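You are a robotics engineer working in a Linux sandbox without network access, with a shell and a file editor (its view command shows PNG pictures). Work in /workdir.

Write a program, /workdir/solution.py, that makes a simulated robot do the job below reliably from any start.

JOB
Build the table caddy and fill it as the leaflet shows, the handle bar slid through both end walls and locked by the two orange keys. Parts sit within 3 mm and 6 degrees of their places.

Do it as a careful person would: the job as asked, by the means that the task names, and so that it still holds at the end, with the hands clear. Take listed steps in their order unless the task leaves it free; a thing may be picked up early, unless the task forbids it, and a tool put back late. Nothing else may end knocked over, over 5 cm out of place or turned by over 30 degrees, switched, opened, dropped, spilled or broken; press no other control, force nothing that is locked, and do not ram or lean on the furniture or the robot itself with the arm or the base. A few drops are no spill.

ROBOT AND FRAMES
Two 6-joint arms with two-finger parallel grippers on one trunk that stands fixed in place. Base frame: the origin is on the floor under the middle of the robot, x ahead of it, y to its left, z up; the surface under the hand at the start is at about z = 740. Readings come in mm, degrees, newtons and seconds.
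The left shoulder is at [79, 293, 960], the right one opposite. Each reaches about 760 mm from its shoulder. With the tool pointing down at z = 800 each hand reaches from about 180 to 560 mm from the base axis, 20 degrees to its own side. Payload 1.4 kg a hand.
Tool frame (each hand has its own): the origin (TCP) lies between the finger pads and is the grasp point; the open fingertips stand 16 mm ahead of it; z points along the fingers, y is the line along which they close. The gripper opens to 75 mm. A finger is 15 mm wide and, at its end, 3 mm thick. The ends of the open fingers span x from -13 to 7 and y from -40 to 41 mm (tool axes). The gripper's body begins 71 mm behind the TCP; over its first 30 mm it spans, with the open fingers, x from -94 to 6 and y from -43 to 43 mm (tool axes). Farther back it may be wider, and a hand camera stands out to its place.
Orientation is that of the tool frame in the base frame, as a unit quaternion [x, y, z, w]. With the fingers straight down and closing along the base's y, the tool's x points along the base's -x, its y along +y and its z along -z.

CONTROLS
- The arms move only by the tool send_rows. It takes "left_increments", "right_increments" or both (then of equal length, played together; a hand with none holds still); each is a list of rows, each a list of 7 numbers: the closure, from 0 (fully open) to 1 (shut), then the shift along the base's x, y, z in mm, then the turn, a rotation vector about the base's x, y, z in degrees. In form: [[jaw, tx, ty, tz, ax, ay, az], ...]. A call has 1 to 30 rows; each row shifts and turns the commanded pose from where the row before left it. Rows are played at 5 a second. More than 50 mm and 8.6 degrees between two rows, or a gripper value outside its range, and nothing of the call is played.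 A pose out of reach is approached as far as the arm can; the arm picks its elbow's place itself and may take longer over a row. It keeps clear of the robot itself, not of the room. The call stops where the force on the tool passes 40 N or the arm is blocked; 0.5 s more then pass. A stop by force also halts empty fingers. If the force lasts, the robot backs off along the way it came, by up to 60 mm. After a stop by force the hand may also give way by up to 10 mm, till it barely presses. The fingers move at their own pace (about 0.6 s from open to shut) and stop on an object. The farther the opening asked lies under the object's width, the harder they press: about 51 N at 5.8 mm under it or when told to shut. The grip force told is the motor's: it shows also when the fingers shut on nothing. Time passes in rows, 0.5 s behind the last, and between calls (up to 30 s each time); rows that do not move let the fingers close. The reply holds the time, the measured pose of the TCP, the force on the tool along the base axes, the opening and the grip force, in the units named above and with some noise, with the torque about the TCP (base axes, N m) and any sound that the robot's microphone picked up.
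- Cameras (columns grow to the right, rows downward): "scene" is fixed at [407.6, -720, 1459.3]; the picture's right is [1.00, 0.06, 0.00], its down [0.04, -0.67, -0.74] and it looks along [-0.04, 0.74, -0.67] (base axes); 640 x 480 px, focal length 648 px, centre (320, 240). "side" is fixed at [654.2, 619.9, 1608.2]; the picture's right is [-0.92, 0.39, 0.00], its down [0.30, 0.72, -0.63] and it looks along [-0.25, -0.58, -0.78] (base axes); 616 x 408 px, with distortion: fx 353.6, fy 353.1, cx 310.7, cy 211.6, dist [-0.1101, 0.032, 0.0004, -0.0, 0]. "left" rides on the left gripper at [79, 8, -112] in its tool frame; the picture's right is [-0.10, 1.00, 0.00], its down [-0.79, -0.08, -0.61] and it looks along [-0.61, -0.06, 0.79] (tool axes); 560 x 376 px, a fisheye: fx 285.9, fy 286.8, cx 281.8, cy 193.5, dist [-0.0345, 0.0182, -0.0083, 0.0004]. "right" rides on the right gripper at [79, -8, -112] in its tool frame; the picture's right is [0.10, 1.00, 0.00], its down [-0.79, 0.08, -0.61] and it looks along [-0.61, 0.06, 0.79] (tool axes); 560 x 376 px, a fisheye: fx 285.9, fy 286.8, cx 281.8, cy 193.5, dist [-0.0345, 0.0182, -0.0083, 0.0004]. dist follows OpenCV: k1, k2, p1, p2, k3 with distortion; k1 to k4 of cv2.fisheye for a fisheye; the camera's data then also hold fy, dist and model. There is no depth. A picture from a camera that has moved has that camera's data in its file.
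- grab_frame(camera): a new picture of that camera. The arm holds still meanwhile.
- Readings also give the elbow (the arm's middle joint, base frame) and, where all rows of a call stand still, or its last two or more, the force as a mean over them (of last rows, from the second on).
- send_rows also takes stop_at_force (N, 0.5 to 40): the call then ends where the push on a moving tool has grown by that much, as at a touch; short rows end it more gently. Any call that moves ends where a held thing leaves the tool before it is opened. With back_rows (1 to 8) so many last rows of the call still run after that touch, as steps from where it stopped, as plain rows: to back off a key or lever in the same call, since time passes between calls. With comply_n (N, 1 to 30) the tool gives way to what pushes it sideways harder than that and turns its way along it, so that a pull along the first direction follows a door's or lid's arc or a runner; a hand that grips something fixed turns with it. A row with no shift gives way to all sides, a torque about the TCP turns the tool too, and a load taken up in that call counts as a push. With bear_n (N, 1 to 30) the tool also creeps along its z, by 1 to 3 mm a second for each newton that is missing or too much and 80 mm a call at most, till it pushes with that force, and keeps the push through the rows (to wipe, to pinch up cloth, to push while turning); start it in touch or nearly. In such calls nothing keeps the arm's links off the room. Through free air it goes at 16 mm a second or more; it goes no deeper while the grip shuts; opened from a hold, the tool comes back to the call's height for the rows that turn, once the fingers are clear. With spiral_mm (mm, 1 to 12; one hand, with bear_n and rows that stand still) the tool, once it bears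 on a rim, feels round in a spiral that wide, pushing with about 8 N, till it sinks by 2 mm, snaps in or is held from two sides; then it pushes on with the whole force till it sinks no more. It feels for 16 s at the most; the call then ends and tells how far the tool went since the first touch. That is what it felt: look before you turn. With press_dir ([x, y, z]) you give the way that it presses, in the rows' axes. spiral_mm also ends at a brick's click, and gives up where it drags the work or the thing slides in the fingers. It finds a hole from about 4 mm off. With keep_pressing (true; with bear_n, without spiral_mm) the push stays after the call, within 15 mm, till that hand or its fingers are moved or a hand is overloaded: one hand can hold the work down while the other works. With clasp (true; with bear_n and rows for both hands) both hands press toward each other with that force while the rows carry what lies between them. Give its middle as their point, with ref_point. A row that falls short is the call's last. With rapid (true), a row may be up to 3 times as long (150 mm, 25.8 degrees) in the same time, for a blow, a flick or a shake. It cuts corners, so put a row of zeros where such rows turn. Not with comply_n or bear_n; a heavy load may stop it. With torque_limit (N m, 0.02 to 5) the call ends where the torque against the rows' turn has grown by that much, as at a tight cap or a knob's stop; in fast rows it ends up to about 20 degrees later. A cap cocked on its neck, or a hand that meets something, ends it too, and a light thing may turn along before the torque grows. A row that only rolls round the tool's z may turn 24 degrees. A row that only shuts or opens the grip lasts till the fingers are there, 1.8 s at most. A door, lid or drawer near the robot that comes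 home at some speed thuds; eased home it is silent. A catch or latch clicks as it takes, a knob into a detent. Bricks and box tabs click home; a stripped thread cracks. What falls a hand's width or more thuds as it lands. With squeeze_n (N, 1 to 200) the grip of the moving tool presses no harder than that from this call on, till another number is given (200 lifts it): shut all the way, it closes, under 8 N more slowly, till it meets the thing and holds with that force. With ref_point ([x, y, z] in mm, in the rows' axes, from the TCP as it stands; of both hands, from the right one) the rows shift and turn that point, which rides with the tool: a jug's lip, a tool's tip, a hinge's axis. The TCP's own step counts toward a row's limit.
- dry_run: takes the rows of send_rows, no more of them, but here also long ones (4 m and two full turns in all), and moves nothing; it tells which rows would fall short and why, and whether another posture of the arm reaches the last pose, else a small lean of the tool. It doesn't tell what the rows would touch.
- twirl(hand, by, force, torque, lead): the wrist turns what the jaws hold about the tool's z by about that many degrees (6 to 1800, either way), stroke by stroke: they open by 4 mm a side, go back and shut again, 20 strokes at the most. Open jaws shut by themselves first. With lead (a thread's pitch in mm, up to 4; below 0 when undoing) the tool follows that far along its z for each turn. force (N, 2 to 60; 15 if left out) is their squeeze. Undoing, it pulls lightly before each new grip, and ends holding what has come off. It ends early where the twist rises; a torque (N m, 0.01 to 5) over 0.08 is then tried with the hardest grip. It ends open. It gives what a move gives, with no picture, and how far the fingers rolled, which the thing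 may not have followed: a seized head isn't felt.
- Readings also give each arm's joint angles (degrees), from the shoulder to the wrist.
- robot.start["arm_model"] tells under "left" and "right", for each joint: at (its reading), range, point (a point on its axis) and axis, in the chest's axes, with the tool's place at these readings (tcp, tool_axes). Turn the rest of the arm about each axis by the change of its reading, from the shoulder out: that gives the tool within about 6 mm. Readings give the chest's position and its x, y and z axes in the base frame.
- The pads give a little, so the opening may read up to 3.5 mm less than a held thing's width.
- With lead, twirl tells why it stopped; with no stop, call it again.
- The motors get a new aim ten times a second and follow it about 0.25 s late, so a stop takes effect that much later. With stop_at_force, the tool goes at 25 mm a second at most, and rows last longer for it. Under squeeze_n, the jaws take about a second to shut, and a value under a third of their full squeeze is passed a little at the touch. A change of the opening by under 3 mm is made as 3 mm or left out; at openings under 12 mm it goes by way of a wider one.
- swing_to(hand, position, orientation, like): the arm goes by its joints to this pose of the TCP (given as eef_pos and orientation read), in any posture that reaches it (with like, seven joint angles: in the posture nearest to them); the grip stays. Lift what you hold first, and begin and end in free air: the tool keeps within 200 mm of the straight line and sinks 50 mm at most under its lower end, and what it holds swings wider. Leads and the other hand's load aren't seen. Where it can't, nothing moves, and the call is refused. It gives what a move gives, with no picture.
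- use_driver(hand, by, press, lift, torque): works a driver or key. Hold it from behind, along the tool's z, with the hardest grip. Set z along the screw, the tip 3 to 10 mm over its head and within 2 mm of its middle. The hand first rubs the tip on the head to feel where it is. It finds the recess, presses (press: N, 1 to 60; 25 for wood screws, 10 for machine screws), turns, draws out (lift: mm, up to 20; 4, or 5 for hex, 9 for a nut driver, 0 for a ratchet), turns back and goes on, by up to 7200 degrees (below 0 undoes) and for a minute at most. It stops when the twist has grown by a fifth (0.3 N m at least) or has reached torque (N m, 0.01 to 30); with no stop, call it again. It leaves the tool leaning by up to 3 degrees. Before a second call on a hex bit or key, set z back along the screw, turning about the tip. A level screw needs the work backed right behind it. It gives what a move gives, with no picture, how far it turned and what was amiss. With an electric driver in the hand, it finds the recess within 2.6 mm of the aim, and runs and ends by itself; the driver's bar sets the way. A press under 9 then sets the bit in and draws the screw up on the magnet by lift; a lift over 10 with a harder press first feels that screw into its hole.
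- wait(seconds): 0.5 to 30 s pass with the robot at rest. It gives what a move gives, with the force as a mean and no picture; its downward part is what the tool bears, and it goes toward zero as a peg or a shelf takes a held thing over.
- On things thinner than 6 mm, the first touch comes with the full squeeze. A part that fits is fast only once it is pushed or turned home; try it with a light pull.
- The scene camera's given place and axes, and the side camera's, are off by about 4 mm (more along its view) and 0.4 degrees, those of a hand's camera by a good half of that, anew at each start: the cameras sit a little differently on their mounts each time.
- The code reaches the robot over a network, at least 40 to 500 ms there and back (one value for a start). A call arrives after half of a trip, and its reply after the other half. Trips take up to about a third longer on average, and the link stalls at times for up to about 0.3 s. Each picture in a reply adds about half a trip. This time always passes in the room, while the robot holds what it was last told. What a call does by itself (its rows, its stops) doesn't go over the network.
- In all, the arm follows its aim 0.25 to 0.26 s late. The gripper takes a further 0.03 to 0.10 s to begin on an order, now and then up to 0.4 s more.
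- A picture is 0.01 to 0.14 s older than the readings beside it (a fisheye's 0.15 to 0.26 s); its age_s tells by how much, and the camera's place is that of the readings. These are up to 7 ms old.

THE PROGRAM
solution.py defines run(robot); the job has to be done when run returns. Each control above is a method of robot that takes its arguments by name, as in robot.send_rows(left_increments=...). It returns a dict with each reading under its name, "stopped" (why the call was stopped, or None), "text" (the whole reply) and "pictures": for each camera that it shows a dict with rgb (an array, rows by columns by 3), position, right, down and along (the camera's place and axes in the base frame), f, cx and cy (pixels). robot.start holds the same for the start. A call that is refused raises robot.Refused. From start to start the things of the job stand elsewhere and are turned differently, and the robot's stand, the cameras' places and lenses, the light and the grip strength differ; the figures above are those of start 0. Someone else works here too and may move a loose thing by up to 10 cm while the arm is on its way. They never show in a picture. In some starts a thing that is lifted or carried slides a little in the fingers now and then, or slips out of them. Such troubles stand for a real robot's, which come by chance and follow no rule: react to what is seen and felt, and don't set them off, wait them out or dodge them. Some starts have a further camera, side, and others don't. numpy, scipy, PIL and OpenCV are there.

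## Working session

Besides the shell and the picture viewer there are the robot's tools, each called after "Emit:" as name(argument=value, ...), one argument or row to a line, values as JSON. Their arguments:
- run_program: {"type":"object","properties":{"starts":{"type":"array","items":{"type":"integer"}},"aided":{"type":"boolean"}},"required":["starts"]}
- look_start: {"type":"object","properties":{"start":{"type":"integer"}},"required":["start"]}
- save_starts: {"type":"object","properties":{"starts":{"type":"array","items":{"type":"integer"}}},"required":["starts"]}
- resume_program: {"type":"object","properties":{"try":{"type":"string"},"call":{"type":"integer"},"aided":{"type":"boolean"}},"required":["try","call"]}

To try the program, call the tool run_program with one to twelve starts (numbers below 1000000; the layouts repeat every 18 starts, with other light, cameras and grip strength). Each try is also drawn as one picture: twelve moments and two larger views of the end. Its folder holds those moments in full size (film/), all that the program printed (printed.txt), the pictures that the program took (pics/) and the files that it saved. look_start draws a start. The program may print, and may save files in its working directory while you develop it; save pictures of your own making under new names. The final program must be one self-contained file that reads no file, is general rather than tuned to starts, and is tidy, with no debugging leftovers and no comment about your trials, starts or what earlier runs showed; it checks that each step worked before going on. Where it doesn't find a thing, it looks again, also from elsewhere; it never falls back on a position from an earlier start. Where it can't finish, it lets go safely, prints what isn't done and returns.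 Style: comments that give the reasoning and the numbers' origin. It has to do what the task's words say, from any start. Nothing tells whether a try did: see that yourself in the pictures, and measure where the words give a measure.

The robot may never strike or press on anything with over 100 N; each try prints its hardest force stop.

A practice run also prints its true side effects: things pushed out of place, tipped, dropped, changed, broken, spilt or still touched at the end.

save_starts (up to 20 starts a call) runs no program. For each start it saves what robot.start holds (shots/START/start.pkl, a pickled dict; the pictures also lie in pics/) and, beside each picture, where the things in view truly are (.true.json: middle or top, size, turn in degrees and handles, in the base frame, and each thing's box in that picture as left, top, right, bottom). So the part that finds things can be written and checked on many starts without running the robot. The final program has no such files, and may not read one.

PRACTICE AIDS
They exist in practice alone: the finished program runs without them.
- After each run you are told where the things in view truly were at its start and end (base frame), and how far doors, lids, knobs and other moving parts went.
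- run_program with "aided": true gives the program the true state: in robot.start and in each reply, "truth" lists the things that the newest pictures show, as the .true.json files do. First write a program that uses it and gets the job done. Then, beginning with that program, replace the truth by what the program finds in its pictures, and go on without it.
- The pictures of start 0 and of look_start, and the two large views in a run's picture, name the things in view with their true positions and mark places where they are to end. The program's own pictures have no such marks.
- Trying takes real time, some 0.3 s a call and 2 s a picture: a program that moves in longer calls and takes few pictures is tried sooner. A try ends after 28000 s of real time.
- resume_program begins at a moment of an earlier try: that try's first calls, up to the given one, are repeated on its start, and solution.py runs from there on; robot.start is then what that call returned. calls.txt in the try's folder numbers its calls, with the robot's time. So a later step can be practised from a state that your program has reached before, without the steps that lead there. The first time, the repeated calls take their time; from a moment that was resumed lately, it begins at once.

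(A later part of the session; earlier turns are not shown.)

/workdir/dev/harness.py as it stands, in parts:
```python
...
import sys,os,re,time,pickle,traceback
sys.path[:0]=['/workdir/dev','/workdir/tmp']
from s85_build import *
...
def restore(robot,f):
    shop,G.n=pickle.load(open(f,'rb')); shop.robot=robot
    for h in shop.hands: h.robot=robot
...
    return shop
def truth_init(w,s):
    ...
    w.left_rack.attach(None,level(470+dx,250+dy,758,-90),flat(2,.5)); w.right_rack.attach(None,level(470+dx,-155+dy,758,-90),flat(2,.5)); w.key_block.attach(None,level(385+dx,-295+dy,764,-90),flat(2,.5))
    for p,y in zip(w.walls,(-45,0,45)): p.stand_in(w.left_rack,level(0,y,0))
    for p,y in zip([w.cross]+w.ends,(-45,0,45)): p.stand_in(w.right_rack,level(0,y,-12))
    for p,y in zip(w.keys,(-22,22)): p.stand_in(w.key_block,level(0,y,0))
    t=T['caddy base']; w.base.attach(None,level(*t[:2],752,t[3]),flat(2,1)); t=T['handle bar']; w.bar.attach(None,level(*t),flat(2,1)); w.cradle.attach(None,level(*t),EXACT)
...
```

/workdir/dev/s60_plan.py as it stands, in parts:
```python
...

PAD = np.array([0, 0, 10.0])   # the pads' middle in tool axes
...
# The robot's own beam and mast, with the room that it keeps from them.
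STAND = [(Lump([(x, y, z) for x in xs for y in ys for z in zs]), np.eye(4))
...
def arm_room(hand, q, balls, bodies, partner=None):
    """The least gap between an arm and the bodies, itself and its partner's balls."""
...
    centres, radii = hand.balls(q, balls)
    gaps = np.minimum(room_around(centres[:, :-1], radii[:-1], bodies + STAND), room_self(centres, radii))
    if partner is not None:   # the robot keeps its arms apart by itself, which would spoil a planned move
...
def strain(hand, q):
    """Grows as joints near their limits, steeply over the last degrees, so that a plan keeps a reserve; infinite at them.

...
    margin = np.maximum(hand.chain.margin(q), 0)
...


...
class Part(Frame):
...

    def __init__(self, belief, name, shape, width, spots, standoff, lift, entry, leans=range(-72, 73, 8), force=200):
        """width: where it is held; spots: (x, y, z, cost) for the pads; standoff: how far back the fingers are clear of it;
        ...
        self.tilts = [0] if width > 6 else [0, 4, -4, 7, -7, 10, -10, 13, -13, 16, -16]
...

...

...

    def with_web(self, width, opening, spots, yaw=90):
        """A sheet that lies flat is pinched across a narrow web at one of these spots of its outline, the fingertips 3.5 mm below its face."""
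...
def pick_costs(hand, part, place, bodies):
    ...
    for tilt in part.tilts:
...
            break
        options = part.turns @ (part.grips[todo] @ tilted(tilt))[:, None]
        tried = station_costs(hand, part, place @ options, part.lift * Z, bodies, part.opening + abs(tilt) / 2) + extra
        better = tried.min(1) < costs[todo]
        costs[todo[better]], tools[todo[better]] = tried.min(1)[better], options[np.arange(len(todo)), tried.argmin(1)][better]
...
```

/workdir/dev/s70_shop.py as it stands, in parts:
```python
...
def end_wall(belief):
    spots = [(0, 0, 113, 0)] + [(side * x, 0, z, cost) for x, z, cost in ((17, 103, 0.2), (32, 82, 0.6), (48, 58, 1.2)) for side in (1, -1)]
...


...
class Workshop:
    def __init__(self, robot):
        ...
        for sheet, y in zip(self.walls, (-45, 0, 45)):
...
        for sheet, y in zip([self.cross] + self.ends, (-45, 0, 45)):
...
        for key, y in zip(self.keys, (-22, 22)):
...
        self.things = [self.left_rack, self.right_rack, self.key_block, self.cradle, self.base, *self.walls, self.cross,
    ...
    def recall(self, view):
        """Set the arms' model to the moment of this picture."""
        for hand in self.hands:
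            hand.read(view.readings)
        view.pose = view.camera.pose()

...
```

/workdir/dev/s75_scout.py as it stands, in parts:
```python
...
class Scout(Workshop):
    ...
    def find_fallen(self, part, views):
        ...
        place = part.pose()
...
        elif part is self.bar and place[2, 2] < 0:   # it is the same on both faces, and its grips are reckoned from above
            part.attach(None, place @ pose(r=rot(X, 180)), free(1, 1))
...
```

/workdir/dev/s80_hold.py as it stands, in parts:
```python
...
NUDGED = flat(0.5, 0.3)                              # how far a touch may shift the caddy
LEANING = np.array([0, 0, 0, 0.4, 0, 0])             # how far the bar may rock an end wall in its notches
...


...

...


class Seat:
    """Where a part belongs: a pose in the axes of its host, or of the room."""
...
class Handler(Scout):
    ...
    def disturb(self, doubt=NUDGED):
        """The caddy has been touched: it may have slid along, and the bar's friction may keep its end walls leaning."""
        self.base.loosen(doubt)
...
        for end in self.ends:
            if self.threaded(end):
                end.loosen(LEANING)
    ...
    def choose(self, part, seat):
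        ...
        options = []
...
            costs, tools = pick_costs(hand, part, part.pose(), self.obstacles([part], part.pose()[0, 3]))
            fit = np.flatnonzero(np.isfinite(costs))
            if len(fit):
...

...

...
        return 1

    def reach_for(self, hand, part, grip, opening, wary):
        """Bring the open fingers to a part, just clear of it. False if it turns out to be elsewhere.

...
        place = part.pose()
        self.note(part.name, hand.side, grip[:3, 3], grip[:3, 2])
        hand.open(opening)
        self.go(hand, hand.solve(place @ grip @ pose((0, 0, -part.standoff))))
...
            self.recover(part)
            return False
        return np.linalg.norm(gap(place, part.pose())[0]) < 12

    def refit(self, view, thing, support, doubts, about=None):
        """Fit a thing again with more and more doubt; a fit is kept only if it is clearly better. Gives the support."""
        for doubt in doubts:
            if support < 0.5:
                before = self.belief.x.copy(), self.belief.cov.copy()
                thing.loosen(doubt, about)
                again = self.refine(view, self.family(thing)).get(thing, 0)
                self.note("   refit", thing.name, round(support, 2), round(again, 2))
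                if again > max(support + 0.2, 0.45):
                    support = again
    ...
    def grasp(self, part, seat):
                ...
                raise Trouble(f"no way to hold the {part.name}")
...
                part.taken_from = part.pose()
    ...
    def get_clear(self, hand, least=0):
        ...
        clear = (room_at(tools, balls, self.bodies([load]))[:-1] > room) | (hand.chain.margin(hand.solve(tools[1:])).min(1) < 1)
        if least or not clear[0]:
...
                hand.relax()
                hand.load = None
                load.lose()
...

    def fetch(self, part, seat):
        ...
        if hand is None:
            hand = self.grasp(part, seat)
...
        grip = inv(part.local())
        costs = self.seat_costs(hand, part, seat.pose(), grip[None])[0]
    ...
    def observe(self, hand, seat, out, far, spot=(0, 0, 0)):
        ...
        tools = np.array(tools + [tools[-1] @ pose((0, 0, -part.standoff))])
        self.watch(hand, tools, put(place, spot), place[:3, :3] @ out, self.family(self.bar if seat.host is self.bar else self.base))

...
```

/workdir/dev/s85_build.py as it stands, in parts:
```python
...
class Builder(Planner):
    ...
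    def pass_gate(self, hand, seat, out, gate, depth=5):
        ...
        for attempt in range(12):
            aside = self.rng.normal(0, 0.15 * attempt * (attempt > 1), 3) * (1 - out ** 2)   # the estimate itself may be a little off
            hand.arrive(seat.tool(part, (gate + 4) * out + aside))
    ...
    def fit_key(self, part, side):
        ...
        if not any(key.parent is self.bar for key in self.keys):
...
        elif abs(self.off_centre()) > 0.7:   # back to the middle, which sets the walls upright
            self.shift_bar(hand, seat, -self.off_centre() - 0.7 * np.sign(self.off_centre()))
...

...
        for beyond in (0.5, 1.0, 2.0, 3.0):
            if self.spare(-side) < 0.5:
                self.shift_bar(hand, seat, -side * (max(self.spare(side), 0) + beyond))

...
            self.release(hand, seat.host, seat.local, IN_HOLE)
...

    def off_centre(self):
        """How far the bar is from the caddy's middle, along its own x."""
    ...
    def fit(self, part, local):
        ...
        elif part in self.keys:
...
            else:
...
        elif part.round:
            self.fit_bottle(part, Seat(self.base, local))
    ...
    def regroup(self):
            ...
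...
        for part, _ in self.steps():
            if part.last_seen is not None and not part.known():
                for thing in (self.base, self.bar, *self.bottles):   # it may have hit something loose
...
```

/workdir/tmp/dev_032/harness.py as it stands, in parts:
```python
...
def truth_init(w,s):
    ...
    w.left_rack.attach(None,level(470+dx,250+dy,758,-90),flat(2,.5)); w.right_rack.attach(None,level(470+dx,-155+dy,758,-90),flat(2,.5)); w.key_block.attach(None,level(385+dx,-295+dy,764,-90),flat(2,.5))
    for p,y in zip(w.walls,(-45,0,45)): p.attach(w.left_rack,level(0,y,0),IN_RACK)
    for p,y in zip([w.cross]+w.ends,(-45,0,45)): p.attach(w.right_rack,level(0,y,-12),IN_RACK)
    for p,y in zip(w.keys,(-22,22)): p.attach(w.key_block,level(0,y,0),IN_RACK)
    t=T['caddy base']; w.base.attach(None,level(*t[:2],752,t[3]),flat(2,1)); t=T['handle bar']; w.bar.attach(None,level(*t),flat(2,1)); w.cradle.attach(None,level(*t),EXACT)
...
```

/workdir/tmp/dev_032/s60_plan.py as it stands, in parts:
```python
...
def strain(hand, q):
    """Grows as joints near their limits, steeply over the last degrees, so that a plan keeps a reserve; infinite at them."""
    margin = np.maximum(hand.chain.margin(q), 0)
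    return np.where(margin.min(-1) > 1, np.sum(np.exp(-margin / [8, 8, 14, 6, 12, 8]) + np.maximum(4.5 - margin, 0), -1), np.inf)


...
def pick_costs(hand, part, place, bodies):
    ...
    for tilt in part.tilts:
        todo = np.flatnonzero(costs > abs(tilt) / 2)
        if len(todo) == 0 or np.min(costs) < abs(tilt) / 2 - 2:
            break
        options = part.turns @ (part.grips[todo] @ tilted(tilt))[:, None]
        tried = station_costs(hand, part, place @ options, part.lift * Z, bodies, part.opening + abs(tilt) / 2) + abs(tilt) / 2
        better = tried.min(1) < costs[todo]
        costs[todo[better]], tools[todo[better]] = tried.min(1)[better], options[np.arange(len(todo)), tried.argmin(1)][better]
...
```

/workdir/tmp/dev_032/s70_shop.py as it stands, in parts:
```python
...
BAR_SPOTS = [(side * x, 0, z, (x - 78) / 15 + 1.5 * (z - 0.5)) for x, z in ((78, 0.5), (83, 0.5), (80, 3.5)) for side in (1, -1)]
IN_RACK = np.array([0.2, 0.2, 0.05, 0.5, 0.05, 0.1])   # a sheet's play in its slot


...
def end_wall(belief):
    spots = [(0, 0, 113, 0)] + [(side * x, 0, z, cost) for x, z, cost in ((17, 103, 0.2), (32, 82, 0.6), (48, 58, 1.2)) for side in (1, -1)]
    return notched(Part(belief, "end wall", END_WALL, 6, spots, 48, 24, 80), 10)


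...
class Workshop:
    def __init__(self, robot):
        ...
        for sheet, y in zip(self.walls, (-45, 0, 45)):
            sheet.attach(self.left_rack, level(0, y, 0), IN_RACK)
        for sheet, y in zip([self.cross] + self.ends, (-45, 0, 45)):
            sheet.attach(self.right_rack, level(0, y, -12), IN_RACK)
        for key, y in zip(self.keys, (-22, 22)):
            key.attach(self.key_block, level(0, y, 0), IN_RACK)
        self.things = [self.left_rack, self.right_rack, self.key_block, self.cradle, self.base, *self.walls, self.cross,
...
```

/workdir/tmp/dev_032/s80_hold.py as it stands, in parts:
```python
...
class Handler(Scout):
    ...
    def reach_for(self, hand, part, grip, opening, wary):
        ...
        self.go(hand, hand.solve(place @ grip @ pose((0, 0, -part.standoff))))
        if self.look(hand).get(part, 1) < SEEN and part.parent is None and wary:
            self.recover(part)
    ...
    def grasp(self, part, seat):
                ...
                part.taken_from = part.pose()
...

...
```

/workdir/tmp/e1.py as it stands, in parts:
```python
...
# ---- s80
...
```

```bash
cd /workdir; cat > tmp/e4.py <<'EOF'
import sys; sys.path.insert(0,'/workdir/tmp')
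from ed import sub
sub('s60_plan.py',
'''    """The least gap between an arm and the bodies, itself and its partner's balls."""
    centres, radii = hand.balls(q, balls)
''','''    """The least gap between an arm and the bodies, itself and its partner's balls."""
    if np.ndim(q) > 1 and len(q) > 400:   # in portions, to spare memory
        return np.concatenate([arm_room(hand, q[i:i + 400], balls, bodies, partner) for i in range(0, len(q), 400)])
    centres, radii = hand.balls(q, balls)
''',
'''    """Grows as joints near their limits, steeply over the last degrees, so that a plan keeps a reserve; infinite at them."""
    margin = np.maximum(hand.chain.margin(q), 0)
    return np.where(margin.min(-1) > 1, np.sum(np.exp(-margin / [8, 8, 14, 6, 12, 8]) + np.maximum(4.5 - margin, 0), -1), np.inf)
''','''    """Grows as joints near their limits, steeply over the last degrees, so that a plan keeps a reserve; infinite at them.

    An elbow that is bent by less than some 25 degrees costs extra: its friction then scatters a move by 5 mm."""
    margin = np.maximum(hand.chain.margin(q), 0)
    cost = np.sum(np.exp(-margin / [8, 8, 14, 6, 12, 8]) + np.maximum(4.5 - margin, 0), -1) + (22 / np.maximum(q[..., 2], 6)) ** 3
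    return np.where(margin.min(-1) > 1, cost, np.inf)
''',
'''        todo = np.flatnonzero(costs > abs(tilt) / 2)
        if len(todo) == 0 or np.min(costs) < abs(tilt) / 2 - 2:
''','''        extra = abs(tilt) / 4 + (tilt != 0)
        todo = np.flatnonzero(costs > extra)
        if len(todo) == 0 or np.min(costs) < extra - 2:
''',
'''part.opening + abs(tilt) / 2) + abs(tilt) / 2
''','''part.opening + abs(tilt) / 2) + extra
''',
'''        self.taken_from = self.last_seen = None

''','''        self.home = self.taken_from = self.last_seen = None

    def stand_in(self, rack, local):
        self.home = rack, local
        self.attach(rack, local, IN_RACK)

    def racked(self):
        return self.home is not None and self.parent is self.home[0]

''',
'''PAD = np.array([0, 0, 10.0])   # the pads' middle in tool axes
''','''PAD = np.array([0, 0, 10.0])   # the pads' middle in tool axes
IN_RACK = np.array([0.2, 0.2, 0.05, 0.5, 0.05, 0.1])   # the doubt about a sheet that stands untouched in its slot
''')
sub('s70_shop.py',
'''IN_RACK = np.array([0.2, 0.2, 0.05, 0.5, 0.05, 0.1])   # a sheet's play in its slot
''','',
'''    return notched(Part(belief, "end wall", END_WALL, 6, spots, 48, 24, 80), 10)
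''','''    part = Part(belief, "end wall", END_WALL, 6, spots, 48, 28, 80)
    part.opening = 28   # its top may lean by 7 mm in the rack
    return notched(part, 10)
''',
'sheet.attach(self.left_rack, level(0, y, 0), IN_RACK)','sheet.stand_in(self.left_rack, level(0, y, 0))',
'sheet.attach(self.right_rack, level(0, y, -12), IN_RACK)','sheet.stand_in(self.right_rack, level(0, y, -12))',
'key.attach(self.key_block, level(0, y, 0), IN_RACK)','key.stand_in(self.key_block, level(0, y, 0))')
sub('s75_scout.py',
'''        if part is self.bar and place[2, 2] < 0:''','''        if part.home and part.upright() and np.linalg.norm(put(place, middle) - put(part.home[0].pose() @ part.home[1], middle)) < 8:
            part.stand_in(*part.home)
        elif part is self.bar and place[2, 2] < 0:''')
sub('s80_hold.py',
'''LEANING = np.array([0, 0, 0, 0.4, 0, 0])             # how far the bar may rock an end wall in its notches
''','''LEANING = np.array([0, 0, 0, 0.4, 0, 0])             # how far the bar may rock an end wall in its notches
SLIPPING = np.array([1.2, 0, 0, 0, 0, 0])            # how far a touch may push the bar along its slots
''',
'''class Seat:''','''def slant(part, grip):
    """By how many degrees the fingers lean out of a sheet's plane."""
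    return 0 if len(part.tilts) == 1 else np.degrees(np.arcsin(abs(grip[1, 2])))


class Seat:''',
'''        self.base.loosen(doubt)
''','''        self.base.loosen(doubt)
        if self.bar.parent is self.base:
            self.bar.loosen(SLIPPING)
''',
'''        for hand in self.hands:
            costs, tools = pick_costs(hand, part, part.pose(), self.obstacles([part], part.pose()[0, 3]))
''','''        for hand in [hand for hand in self.hands if hand.load is None]:
            costs, tools = pick_costs(hand, part, part.pose(), self.obstacles([part], part.pose()[0, 3]))
''',
'''    def reach_for(self, hand, part, grip, opening, wary):
        """Bring the open fingers to a part, just clear of it. False if it turns out to be elsewhere.

        wary: a loose part has to show in the picture, else it is searched for. A sheet in its rack is seen edge on; the rack vouches for it."""
''','''    def look_at(self, hand, part):
        """Look at a part that is to be taken. Gives its support.

        A sheet in its rack is seen edge on and may lean by 3.5 degrees. The fingers will set it upright, so it is the rack that counts."""
        if not part.racked():
            return self.look(hand).get(part, 1)
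        rack = part.parent
        part.loosen(4 * LEANING)
        support = self.look(hand).get(rack, 1)
        if self.view.shown.get(rack, 0) > 30:   # the arm's model is least sure at the end of its reach
            self.refit(self.view, rack, support, [flat(2.5, 0.4), flat(5, 0.8)])
        part.stand_in(*part.home)
        return 1

    def reach_for(self, hand, part, grip, opening, wary):
        """Bring the open fingers to a part, just clear of it. False if it turns out to be elsewhere.

        wary: a loose part has to show in the picture, else it is searched for."""
''',
'''        if self.look(hand).get(part, 1) < SEEN and part.parent is None and wary:''','''        if self.look_at(hand, part) < SEEN and part.parent is None and wary:''',
'''            tilt = 0 if len(part.tilts) == 1 else np.degrees(np.arcsin(abs(grip[1, 2])))
            if self.reach_for(hand, part, grip, part.opening + tilt / 2, attempt == 0):''','''            if self.reach_for(hand, part, grip, part.opening + slant(part, grip) / 2, attempt == 0):''',
'''        place = part.pose()
        self.look(hand)
        if np.linalg.norm(gap(place, part.pose())[0]) > 8:
            raise Trouble(f"the {part.name} was moved")
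        hand.arrive(part.pose() @ grip)
        grip = squared(part, inv(part.pose()) @ hand.pose())
        hand.shut(part.force)
        self.note("   shut", hand.opening)
        if not hand.holds(part.width):
            raise Trouble(f"missed the {part.name}")
''','''        place = part.pose()
        self.look_at(hand, part)
        if np.linalg.norm(gap(place, part.pose())[0]) > 8:
            raise Trouble(f"the {part.name} was moved")
        hand.arrive(part.pose() @ grip)
        slanted, grip = slant(part, grip) > 1, squared(part, inv(part.pose()) @ hand.pose())
        if slanted and part.racked():   # squeezed hard at a slant, it would jam in its slot
            hand.shut(10)
            self.note("   light", hand.opening)
            hand.glide(shifted(hand.pose(), 18 * Z), 3, pressed=True)
            self.note("   lifted", hand.opening, hand.force)
        hand.shut(part.force)
        self.note("   shut", hand.opening)
        if not hand.holds(part.width):
            if part.racked():
                part.lose()
            raise Trouble(f"missed the {part.name}")
''',
'''        if least or not clear[0]:
            hand.glide(tools[np.argmax(clear)], 4, pressed=True)
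''','''        if least or not clear[0]:
            goal = tools[np.argmax(clear)]
            hand.glide(goal, 4, pressed=True)
            if load is not None and gap(hand.pose(), goal)[0] @ way > 12 and hand.force > 15:
                hand.relax()
                hand.load = None
                load.lose()
                raise Trouble(f"the {load.name} is stuck")
''',
'''            hand = self.grasp(part, seat)
            self.get_clear(hand, part.lift)
''','''            hand = self.grasp(part, seat)
            self.get_clear(hand, max(part.lift + part.taken_from[2, 3] - part.pose()[2, 3], 0))
''',
'''place[:3, :3] @ out, self.family(self.base))''','''place[:3, :3] @ out, self.family(self.bar if seat.host is self.bar else self.base))''')
sub('s85_build.py',
'''self.rng.normal(0, 0.5 * (attempt > 1), 3)''','''self.rng.normal(0, 0.15 * attempt * (attempt > 1), 3)''',
'''            for beyond in (0.5, 1.0, 2.0, 3.0):   # on, until the other hole stands clear of its wall; the arm gives way
                if self.spare(-side) < 0.5:
                    self.shift_bar(hand, seat, -side * (max(self.spare(side), 0) + beyond))
''','''            self.bare_hole(hand, seat, side)
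''',
'''        self.bar.loosen(SLIDING * 0.5)
''','',
'''    def off_centre(self):''','''    def bare_hole(self, hand, seat, side):
        """Push the bar on by the key at this side, until its other hole stands clear of the wall. The arm gives way."""
        for beyond in (0.5, 1.0, 2.0, 3.0):
            if self.spare(-side) < 0.5:
                self.shift_bar(hand, seat, -side * (max(self.spare(side), 0) + beyond))

    def fit_second_key(self, part, first):
        side = np.sign(first.local()[0, 3])
        if self.spare(-side) < -0.3:
            seat = Seat(self.bar, first.anchor)
            hand = self.grasp(first, seat)
            self.bare_hole(hand, seat, side)
            self.release(hand, seat.host, seat.local, IN_HOLE)
        self.fit_key(part, -side)

    def off_centre(self):''',
'''            taken = [np.sign(key.local()[0, 3]) for key in self.keys if key is not part and key.parent is self.bar]
            self.fit_key(part, -taken[0] if taken else max((1, -1), key=self.spare))
''','''            other = self.keys[part is self.keys[0]]
            if other.parent is self.bar:
                self.fit_second_key(part, other)
            else:
                self.fit_key(part, max((1, -1), key=self.spare))
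''',
'''        for part, _ in self.steps():
            if part.last_seen''','''        if self.bar.parent is self.base:
            self.bar.loosen(3 * SLIPPING)
        for part, _ in self.steps():
            if part.last_seen''')
sub('harness.py',
'p.attach(w.left_rack,level(0,y,0),IN_RACK)','p.stand_in(w.left_rack,level(0,y,0))',
'p.attach(w.right_rack,level(0,y,-12),IN_RACK)','p.stand_in(w.right_rack,level(0,y,-12))',
'p.attach(w.key_block,level(0,y,0),IN_RACK)','p.stand_in(w.key_block,level(0,y,0))',
'''    for h in shop.hands: h.robot=robot
    return shop''','''    for h in shop.hands: h.robot=robot
    for p in shop.things:
        if isinstance(p,Part) and not hasattr(p,'home'): p.home=(p.parent,p.anchor) if p.parent in(shop.left_rack,shop.right_rack,shop.key_block) else None
    for p in shop.ends: p.opening=28; p.lift=28
    return shop''')
EOF
python tmp/e4.py && export OMP_NUM_THREADS=1 && (python tmp/mem.py 12 | tail -1 & python tmp/fake.py -v 13 | grep -E "wall|divider|start|TOUCH|TROUBLE" | cut -c1-150; wait)
```

```text
      side wall left [-1.39  0.   30.9 ] [ 0.14  0.   -0.99]
      checked side wall [0. 0. 0. 0. 0. 0.]
      tabbed divider left [-4.07  0.   30.14] [ 0.41  0.   -0.91]
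      checked tabbed divider [0. 0. 0. 0. 0. 0.]
      side wall left [-5.22 -1.74 29.35] [ 0.52  0.17 -0.84]
      checked side wall [0. 0. 0. 0. 0. 0.]
      cross divider right [30.43 -0.   46.66] [-0.64  0.   -0.77]
      checked cross divider [0. 0. 0. 0. 0. 0.]
      end wall right [  4.04  -1.22 122.07] [-0.4   0.12 -0.91]
      checked end wall [0. 0. 0. 0. 0. 0.]
      end wall right [  6.26  -2.25 120.46] [-0.63  0.22 -0.75]
      checked end wall [0. 0. 0. 0. 0. 0.]
start 13 ok cpu 47 robot 681 views 271 303 341 232 210 214 227 202 288 209 181 116 186 188
key 636
```

```bash
cd /workdir; cat > tmp/res.py <<'EOF'
import sys; sys.path.insert(0,'/workdir/dev')
from harness import *
CK={13:'/workdir/runs/032_start13/ck/560.pk',16:'/workdir/runs/032_start16/ck/545.pk'}
@main
def run(robot):
    w=restore(robot,CK[start_no()]); del w.todo[0]
    while w.todo:
        w.persist(w.fit,*w.todo[0]); w.mark(w.todo[0][0].name); del w.todo[0]
    w.withdraw()
EOF
cp tmp/res.py solution.py
```

```text
(no output)
```

Emit:
resume_program(
  try="032_start13",
  call=560,
  aided=true,
)

```text
start 13: the program ran to its end; ended at 1313 s after 220 calls; force stops 3, the hardest at 44 N; side effects: cd end1 is still touched; picture: runs/033_start13/film.png
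truly, at the start (base frame, mm): caddy base middle [450.0, 30.0, 746.0], turned 6.0 degrees; side wall middle [525.0, 200.0, 778.0], turned -90.0 degrees; side wall middle [615.0, 200.0, 778.0], turned -90.0 degrees; tabbed divider middle [570.0, 200.0, 778.0], turned -90.0 degrees; cross divider middle [525.0, -205.0, 770.0], turned -90.0 degrees; end wall middle [570.0, -205.0, 815.0], turned -90.0 degrees; end wall middle [615.0, -205.0, 815.0], turned -90.0 degrees; handle bar middle [425.0, -180.0, 758.0], turned -90.0 degrees; orange key middle [463.0, -345.0, 770.0], turned -90.0 degrees; orange key middle [507.0, -345.0, 770.0], turned -90.0 degrees; salt shaker middle [571.0, -22.0, 780.0], turned -178.0 degrees; pepper shaker middle [435.0, 237.0, 780.0], turned -85.0 degrees; sauce bottle middle [354.0, 351.0, 791.0], turned 100.0 degrees; mustard bottle middle [512.0, 343.0, 791.0], turned -125.0 degrees
truly, at the end (base frame, mm): caddy base middle [395.0, 18.0, 746.0], turned -74.0 degrees; side wall middle [341.0, 3.0, 772.0], turned -74.0 degrees; side wall middle [449.0, 34.0, 772.0], turned -74.0 degrees; tabbed divider middle [395.0, 18.0, 772.0], turned -74.0 degrees; cross divider middle [395.0, 18.0, 776.0], turned -164.0 degrees; end wall middle [379.0, 72.0, 821.0], turned -164.0 degrees; end wall middle [611.0, -204.0, 815.0], turned -90.0 degrees; handle bar middle [425.0, -180.0, 758.0], turned -90.0 degrees; orange key middle [463.0, -345.0, 770.0], turned -90.0 degrees; orange key middle [507.0, -345.0, 770.0], turned -90.0 degrees; salt shaker middle [429.0, -1.0, 792.0], turned -164.0 degrees; pepper shaker middle [414.0, 53.0, 792.0], turned -130.0 degrees; sauce bottle middle [376.0, -18.0, 803.0], turned 101.0 degrees; mustard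 bottle middle [360.0, 37.0, 803.0], turned -155.0 degrees; leaflet middle [819.0, -46.0, 873.0], turned -96.0 degrees; red letter o middle [585.0, -590.0, 783.0], turned -90.0 degrees
```

```bash
cd /workdir; sed -E 's/(leftra|keyblo|saltsh|pepper|sauceb|mustar|sidewa|tabbed|crossd|handle):[0-9]+ //g' runs/033_start13/log.txt | grep -v guess | cut -c1-200 | head -50; head -14 runs/033_start13/moves.txt | cut -d' ' -f1-5,12-23,30-36
```

```text
[560 0s] end wall right [-10.67  -1.74 110.54] [-0.63  0.17 -0.75]
[564 882s]   look r rightr:100 base:97 endwal:87 endwal:91 
[567 886s]   look r rightr:100 base:100 endwal:64 endwal:69 
[571 894s]    light 8.3
[572 896s]    lifted 7.4 17.990553076545478
[573 897s]    shut 7.4
[575 902s] STOPPED stopped in row 8 (right hand): the force on the tool passed its limit at 40 N (the readings are from after the stop); the commanded pose is now the measured one
[575 902s] TROUBLE the end wall slipped out of the fingers
[599 941s] CHECKPOINT 599 views
[599 941s] TRUTH end wall [379  72 821] y-164.0 t0; end wall [ 615 -204  815] y-90.0 t0;
[599 941s] FOUND end wall belief [ 610.7 -204.9  815. ] tilt 0 | truth [615.0, -204.0, 815.0] yaw -90.0 tilt 0
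[599 941s] end wall right [-10.67  -1.74 110.54] [-0.63  0.17 -0.75]
[603 963s]   look r rightr:100 base:99 endwal:83 endwal:83 
[607 970s] STOPPED stopped in row 8 (right hand): the force on the tool passed its limit at 43 N (the readings are from after the stop); the commanded pose is now the measured one
[609 971s]   look r rightr:100 base:99 endwal:87 endwal:77 
[610 975s] STOPPED stopped in row 7 (right hand): the force on the tool passed its limit at 44 N (the readings are from after the stop); the commanded pose is now the measured one
[610 975s] TROUBLE the right hand ran into something
[614 984s] end wall right [-10.67  -1.74 110.54] [-0.63  0.17 -0.75]
[618 991s]   look r rightr:100 base:98 endwal:86 endwal:89 
[624 998s]   look r rightr:100 base:100 endwal:80 endwal:64 
[628 1006s]    light 8.0
[629 1008s]    lifted 6.6 14.524462124292246
[630 1010s]    shut 6.6
[632 1013s] TROUBLE the end wall is stuck
[656 1049s] CHECKPOINT 656 views
[656 1049s] TRUTH end wall [379  72 821] y-164.0 t0; end wall [ 611 -204  815] y-90.0 t4;
[656 1049s] FOUND end wall belief [ 610.8 -205.7  815. ] tilt 0 | truth [611.0, -204.0, 815.0] yaw -90.0 tilt 4
[656 1049s] end wall right [-10.67  -1.74 110.54] [-0.63  0.17 -0.75]
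[660 1072s]   look r rightr:97 base:99 endwal:87 endwal:93 
[663 1077s]   look r rightr:97 base:96 endwal:76 endwal:82 
[666 1083s]    light 9.1
[667 1086s]    lifted 7.4 12.125180411028943
[668 1087s]    shut 7.4
[670 1090s] TROUBLE the end wall is stuck
[694 1127s] CHECKPOINT 694 views
[694 1127s] TRUTH end wall [379  72 821] y-164.0 t0; end wall [ 611 -204  815] y-90.0 t4;
[694 1127s] FOUND end wall belief [ 611.4 -205.4  815. ] tilt 0 | truth [611.0, -204.0, 815.0] yaw -90.0 tilt 4
[694 1127s] end wall right [-10.67  -1.74 110.54] [-0.63  0.17 -0.75]
[698 1150s]   look r rightr:97 base:100 endwal:89 endwal:95 
[701 1155s]   look r rightr:97 base:99 endwal:77 endwal:85 
[704 1161s]    light 9.0
[705 1163s]    lifted 8.5 7.5372408744845085
[706 1165s]    shut 8.5
[706 1165s] TROUBLE missed the end wall
[730 1201s] CHECKPOINT 730 views
[730 1201s] TRUTH end wall [379  72 821] y-164.0 t0; end wall [ 611 -204  815] y-90.0 t4;
[730 1201s] FOUND end wall belief [ 611.5 -205.2  815. ] tilt 0 | truth [611.0, -204.0, 815.0] yaw -90.0 tilt 4
[730 1201s] end wall right [-10.67  -1.74 110.54] [-0.63  0.17 -0.75]
[734 1223s]   look r rightr:97 base:98 endwal:93 endwal:89 
[737 1228s]   look r rightr:97 base:99 endwal:76 endwal:84 
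562 r 0 1 0 0.136 -0.613 1.322 -1.346 0.12 0.369 0.639 1.0 -0.384 -0.046 -0.391 -0.161 -0.382 56.486 30.004 78.73 -41.724 -82.678 1.749
565 r 0 1 0 0.006 -0.55 0.89 -0.939 0.375 0.199 0.94 -0.88 0.811 -0.286 -0.485 -0.253 2.962 58.901 34.086 69.387 -41.167 -78.279 1.356
568 r 0 1 0 -0.027 -0.249 0.489 -0.48 0.266 -0.087 0.521 -0.963 -0.142 -0.256 -0.311 -0.048 3.233 58.511 34.624 68.821 -41.023 -77.899 5.468
569 r 0 1 0 -0.011 -0.073 0.189 -0.142 0.259 -0.022 0.077 -0.803 -0.516 -0.249 -0.054 -0.077 3.179 58.374 34.889 68.514 -41.03 -77.985 5.286
570 r 0 1 0 0.015 -0.066 0.193 -0.155 0.263 -0.041 0.066 -0.556 -0.591 -0.256 -0.069 -0.037 3.146 58.371 34.892 68.524 -41.033 -77.967 6.042
572 r 1 1 0 -0.328 -0.961 0.045 -0.051 -2.084 1.085 0.133 2.6 11.2 2.246 -0.143 -0.543 3.438 58.938 31.339 73.944 -38.907 -80.414 17.991
574 r 1 1 1 -0.18 -1.156 0.514 -0.453 -0.799 1.164 0.467 0.588 9.247 1.031 -0.308 -0.85 3.618 60.381 25.747 79.191 -38.108 -81.577 13.282
578 l 0 1 0 0.488 0.213 -0.427 0.485 0.693 0.921 -0.66 0.119 1.09 -0.432 0.207 -0.597 9.512 -22.213 88.427 96.515 -0.693 -0.921 1.688
579 r 0 1 0 0.813 1.137 -0.627 -0.087 1.025 -1.421 4.145 -0.865 -0.3 -1.448 0.171 1.867 9.187 -23.137 88.627 97.087 -1.025 1.421 1.077
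580 l 0 1 0 -0.014 0.138 -0.589 0.418 0.2 0.574 0.394 -0.121 1.943 0.016 -0.029 -0.622 15.014 -0.138 75.589 84.582 -0.2 9.426 2.625
583 l 0 1 0 0.155 0.029 -0.314 0.318 -0.373 0.303 0.862 2.043 1.063 0.409 -0.2 -0.002 -30.155 4.971 72.314 82.682 0.373 -20.303 1.396
586 l 0 1 0 0.072 0.27 -0.108 0.104 0.591 0.499 0.13 -1.119 -0.31 -0.553 0.318 -0.442 -5.072 -10.27 90.108 98.661 -0.591 -0.499 2.179
589 r 0 1 0 0.057 0.806 -1.142 0.729 0.622 -1.995 2.697 -1.655 0.474 -1.262 -0.416 1.715 34.943 4.194 73.142 82.271 -0.622 21.995 0.6
592 r 0 1 0 0.395 0.812 -0.822 0.33 0.526 -1.205 2.371 -0.368 -0.18 -0.908 0.318 1.345 -0.395 -0.812 75.822 84.67 -0.526 1.205 3.3
```

```bash
cd /workdir; python tmp/mont.py tmp/m.png 2 0.7 runs/033_start13/ov/567.png runs/033_start13/ov/603.png runs/033_start13/ov/609.png runs/033_start13/ov/624.png; awk '$1>=600 && $1<=612' runs/033_start13/moves.txt | cut -d' ' -f1-5,12-23,30-36; grep -E "^(60[3-9]|610) " runs/033_start13/calls.txt; ls runs/033_start13/film
```

```text
601 r 0 1 0 0.055 -0.423 1.155 -1.218 0.086 -0.742 1.475 0.224 -1.168 -0.234 -0.976 0.568 -0.367 56.218 30.256 78.568 -41.64 -81.501 5.187
604 r 0 1 0 -0.036 -0.41 1.523 -1.384 -0.008 -0.471 0.663 -0.362 -2.997 -0.09 -0.583 0.306 -0.419 56.263 29.919 78.558 -41.614 -81.799 4.954
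605 r 0 1 0 -0.023 -0.404 1.5 -1.326 0.015 -0.47 0.512 -0.303 -3.007 -0.112 -0.542 0.311 -0.419 56.271 29.908 78.543 -41.614 -81.798 4.825
606 r 0 1 0 0.01 0.483 -0.598 0.405 0.127 -0.464 0.496 -0.288 -1.716 -0.216 -0.016 0.309 -0.452 55.383 32.006 76.814 -41.726 -81.803 4.76
607 r 0 0 0 2.302 3.646 1.744 -6.14 -1.3 -1.068 8.322 25.847 -35.186 1.033 -1.408 3.476 0.631 54.661 33.455 74.506 -39.498 -76.994 10.872
610 r 0 0 0 2.349 3.442 2.371 -6.706 -2.222 -0.245 7.113 28.945 -35.134 2.097 -0.972 3.203 0.948 54.826 33.018 74.927 -38.567 -77.798 7.57
603 962.8 s grab_frame
604 964.7 s send_rows
605 965.7 s send_rows
606 966.7 s send_rows
607 969.7 s send_rows
608 970.8 s wait
609 970.9 s grab_frame
610 974.6 s send_rows
00_0s.png
01_65s.png
02_107s.png
03_169s.png
04_267s.png
05_369s.png
06_565s.png
07_737s.png
08_912s.png
09_1049s.png
10_1189s.png
11_1313s.png
```

View /workdir/tmp/m.png

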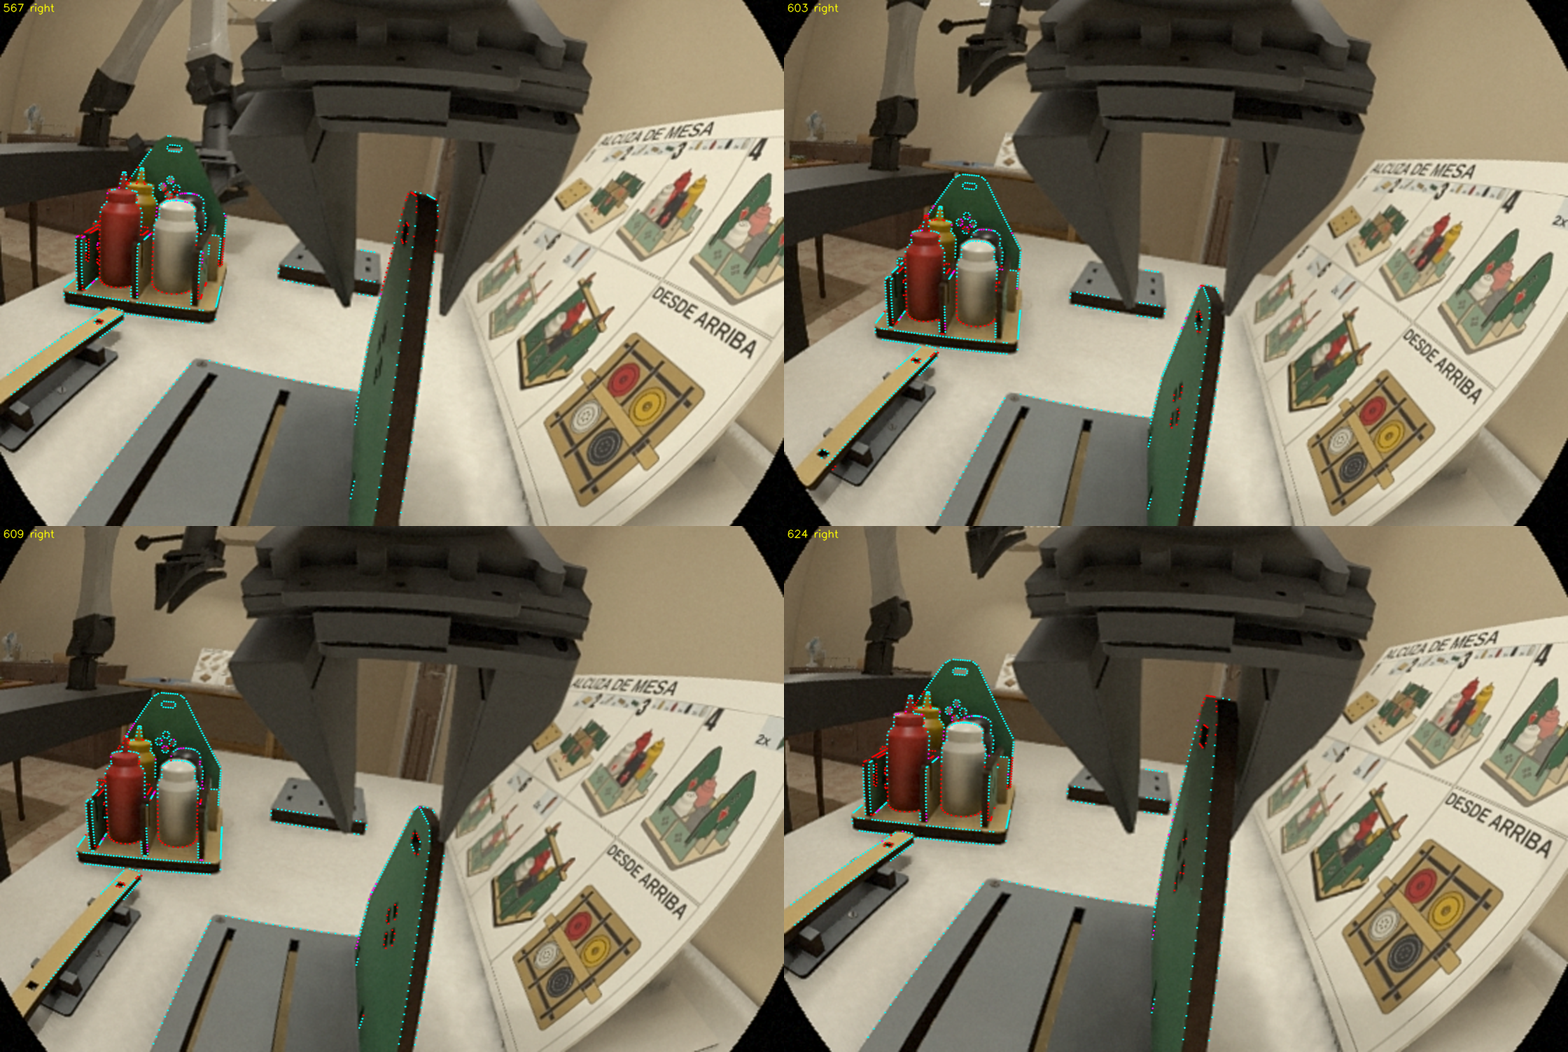

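```bash
cd /workdir; cat > solution.py <<'EOF'
import sys; sys.path.insert(0,'/workdir/dev')
from harness import *
@main
def run(robot):
    w=restore(robot,'/workdir/runs/032_start13/ck/560.pk'); del w.todo[0]
    p,local=w.todo[0]; seat=Seat(w.base,local); rack=p.parent
    cost,h,grip=w.choose(p,seat.pose()); log(grip)
    def rep(t):
        log(t,'wall in rack',np.concatenate(gap(p.home[1],p.local())),'rack',rack.pose()[:3,3],'hand-vs-wall',np.concatenate(gap(p.pose()@grip,h.pose())),'open',h.opening,'F',G.last.get('right_contact_force'),'M',G.last.get('right_moment'),true('end wall'))
    h.open(40); w.go(h,h.solve(p.pose()@grip@pose((0,0,-p.standoff))))
    L=w.hands[0]
    def doubt(tool): return np.sqrt(np.trace(np.linalg.inv(w.insight(L,tool,placed([p]),placed([rack]),w.bodies([p,rack])+hand_bodies(p.pose()@grip,10),p.pose()[:3,3]))))
    w.vantage(L,put(p.pose(),(0,0,40)),doubt,w.swept(h,np.vstack([h.q,h.solve(p.pose()@grip)])))
    rep('standoff prior'); w.look(L); rep('after left look')
    p.loosen(4*LEANING); w.look(h); rep('standoff')
    h.glide(p.pose()@grip); w.look(h); rep('at grip'); h.arrive(p.pose()@grip); w.look(h); rep('arrived')
    h.shut(10); p.loosen(4*LEANING); w.look(h); rep('shut'); w.look(L); rep('  left')
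    start=h.pose()
    for z in (3,6,9,12,15,18):
        h.glide(shifted(start,z*Z),3,pressed=True); p.loosen(np.array([.5,.3,2,1,1,.3])); w.look(L); w.look(h); rep('lift %d'%z); log('   hand moved',np.concatenate(gap(start,h.pose())))
    h.relax(); h.open(40); w.look(h); rep('opened')
EOF
```

```text
(no output)
```

Emit:
resume_program(
  try="032_start13",
  call=560,
  aided=true,
)

```text
start 13: the program ran to its end; ended at 944 s after 54 calls; force stops 0; side effects: cd end1 is still touched; picture: runs/034_start13/film.png
truly, at the start (base frame, mm): caddy base middle [450.0, 30.0, 746.0], turned 6.0 degrees; side wall middle [525.0, 200.0, 778.0], turned -90.0 degrees; side wall middle [615.0, 200.0, 778.0], turned -90.0 degrees; tabbed divider middle [570.0, 200.0, 778.0], turned -90.0 degrees; cross divider middle [525.0, -205.0, 770.0], turned -90.0 degrees; end wall middle [570.0, -205.0, 815.0], turned -90.0 degrees; end wall middle [615.0, -205.0, 815.0], turned -90.0 degrees; handle bar middle [425.0, -180.0, 758.0], turned -90.0 degrees; orange key middle [463.0, -345.0, 770.0], turned -90.0 degrees; orange key middle [507.0, -345.0, 770.0], turned -90.0 degrees; salt shaker middle [571.0, -22.0, 780.0], turned -178.0 degrees; pepper shaker middle [435.0, 237.0, 780.0], turned -85.0 degrees; sauce bottle middle [354.0, 351.0, 791.0], turned 100.0 degrees; mustard bottle middle [512.0, 343.0, 791.0], turned -125.0 degrees
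truly, at the end (base frame, mm): caddy base middle [395.0, 18.0, 746.0], turned -74.0 degrees; side wall middle [341.0, 3.0, 772.0], turned -74.0 degrees; side wall middle [449.0, 34.0, 772.0], turned -74.0 degrees; tabbed divider middle [395.0, 18.0, 772.0], turned -74.0 degrees; cross divider middle [395.0, 18.0, 776.0], turned -164.0 degrees; end wall middle [379.0, 72.0, 821.0], turned -164.0 degrees; end wall middle [618.0, -204.0, 815.0], turned -90.0 degrees; handle bar middle [425.0, -180.0, 758.0], turned -90.0 degrees; orange key middle [463.0, -345.0, 770.0], turned -90.0 degrees; orange key middle [507.0, -345.0, 770.0], turned -90.0 degrees; salt shaker middle [429.0, -1.0, 792.0], turned -164.0 degrees; pepper shaker middle [414.0, 53.0, 792.0], turned -130.0 degrees; sauce bottle middle [376.0, -18.0, 803.0], turned 101.0 degrees; mustard bottle middle [360.0, 37.0, 803.0], turned -155.0 degrees; leaflet middle [819.0, -46.0, 873.0], turned -96.0 degrees; red letter o middle [585.0, -590.0, 783.0], turned -90.0 degrees
```

```bash
cd /workdir; grep -v " look [lr] " runs/034_start13/log.txt | sed 's/end wall \[379  72 821\] y-164.0 t0;//; s/  */ /g' | cut -c1-330; ls runs/034_start13/ov
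```

```text
[560 0s] [[ 0.77 -0.11 -0.63 -10.67]
 [ -0. -0.98 0.17 -1.74]
 [ -0.64 -0.13 -0.75 110.54]
 [ 0. 0. 0. 1. ]]
[563 889s] standoff prior wall in rack [ 0.1 -0.14 -0.03 -0. 0.08 0.02] rack [ 565.8 -204.3 758. ] hand-vs-wall [ -8.09 -31.12 38.43 -0.14 0.16 0.31] open 39.4 F [-2.9, -0.1, -0.1] M [-0.01, 0.0, -0.04] end wall [ 615 -205 815] y-90.0 t0;
[565 890s] after left look wall in rack [ 0.1 -0.14 -0.03 -0. 0.09 0.03] rack [ 565.8 -204.3 758. ] hand-vs-wall [ -7.96 -30.72 38.52 -0.02 0.14 0.41] open 39.4 F None M None end wall [ 615 -205 815] y-90.0 t0;
[567 891s] standoff wall in rack [ 0.11 -0.14 -0.03 0.02 0.08 0.02] rack [ 565.8 -204.3 758. ] hand-vs-wall [ -8.3 -29.83 38.1 -0.03 0.26 0.46] open 39.4 F None M None end wall [ 615 -205 815] y-90.0 t0;
[570 896s] at grip wall in rack [ 0.13 -0.12 -0.04 0.08 0.08 0.01] rack [ 565.8 -204.29 758. ] hand-vs-wall [ 0.68 -0.8 0.79 0.28 0.3 -0.18] open 39.4 F None M None end wall [ 615 -205 815] y-90.0 t0;
[575 901s] arrived wall in rack [ 0.14 -0.11 -0.04 0.09 0.08 -0. ] rack [ 565.79 -204.29 758. ] hand-vs-wall [-0.21 0.84 -0.99 0.22 0.24 0.13] open 39.4 F None M None end wall [ 615 -205 815] y-90.0 t0;
[578 907s] shut wall in rack [ 0.14 -0.1 -0.05 3.79 0.08 -0. ] rack [ 565.79 -204.28 758. ] hand-vs-wall [1.47 1.25 3.54 0.14 4.63 0.96] open 8.3 F None M None end wall [ 611 -205 815] y-90.0 t4;
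[580 909s] left wall in rack [ 0.12 -0.09 -0.04 3.76 0.08 0. ] rack [ 565.78 -204.29 758. ] hand-vs-wall [1.43 1.23 3.54 0.17 4.58 0.93] open 8.3 F None M None end wall [ 611 -205 815] y-90.0 t4;
[585 913s] lift 3 wall in rack [-0.22 -0.03 0.31 3.9 0.14 0.24] rack [ 565.76 -204.29 758. ] hand-vs-wall [ 1.6 0.7 3.92 -0.12 4.36 1.22] open 8.2 F None M None end wall [ 611 -205 815] y-90.0 t4;
[585 913s] hand moved [-0.1 -0.33 0.73 -0.2 -0.37 0.53]
[590 919s] lift 6 wall in rack [-0.26 -0.12 0.51 3.89 -0.02 0.3 ] rack [ 565.76 -204.28 758. ] hand-vs-wall [ 1.61 0.5 4. -0.59 4.46 1.28] open 8.0 F None M None end wall [ 611 -205 815] y-90.0 t4;
[590 919s] hand moved [-0.18 -0.18 0.97 -0.83 -0.26 0.68]
[595 924s] lift 9 wall in rack [-0.19 -0.23 1.2 3.91 -0.53 0.3 ] rack [ 565.75 -204.27 758. ] hand-vs-wall [ 1.52 -0.18 4.32 -0.42 4.21 1.83] open 7.8 F None M None end wall [ 611 -204 816] y-90.0 t4;
[595 924s] hand moved [-0.43 0.05 1.88 -1.14 -0.55 1.25]
[600 930s] lift 12 wall in rack [-0.22 -0.33 1.89 3.91 -0.87 0.32] rack [ 565.74 -204.27 758. ] hand-vs-wall [ 1.37 -0.46 6.31 0.03 4.74 1.5 ] open 7.8 F None M None end wall [ 610 -204 817] y-90.0 t4;
[600 930s] hand moved [-0.69 0.46 4.49 -1.05 -0.02 0.94]
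[605 935s] lift 15 wall in rack [ 0.05 -0.37 2.77 3.96 -1.53 0.29] rack [ 565.74 -204.26 758. ] hand-vs-wall [ 0.96 -1.34 10.9 0.8 5.09 1.52] open 7.7 F None M None end wall [ 610 -203 818] y-90.0 t5;
[605 935s] hand moved [-1.23 0.59 9.81 -0.94 0.27 0.94]
[610 940s] lift 18 wall in rack [ 0.24 -0.32 3.38 4.06 -1.81 0.23] rack [ 565.74 -204.26 758. ] hand-vs-wall [ 0.71 -1.79 14.02 1.2 5.19 1.5 ] open 7.7 F None M None end wall [ 610 -203 818] y-90.0 t5;
[610 940s] hand moved [-1.61 0.5 13.45 -0.82 0.27 0.85]
[614 944s] opened wall in rack [ 0.23 -0.32 3.38 4.06 -1.81 0.24] rack [ 565.74 -204.26 758. ] hand-vs-wall [ 1.33 -1.84 17.26 1.22 4.72 1.66] open 39.7 F None M None end wall [ 618 -204 815] y-90.0 t3;
[614 944s] real 87 s
565.png
567.png
570.png
575.png
578.png
580.png
583.png
585.png
588.png
590.png
593.png
595.png
598.png
600.png
603.png
605.png
608.png
610.png
614.png
```

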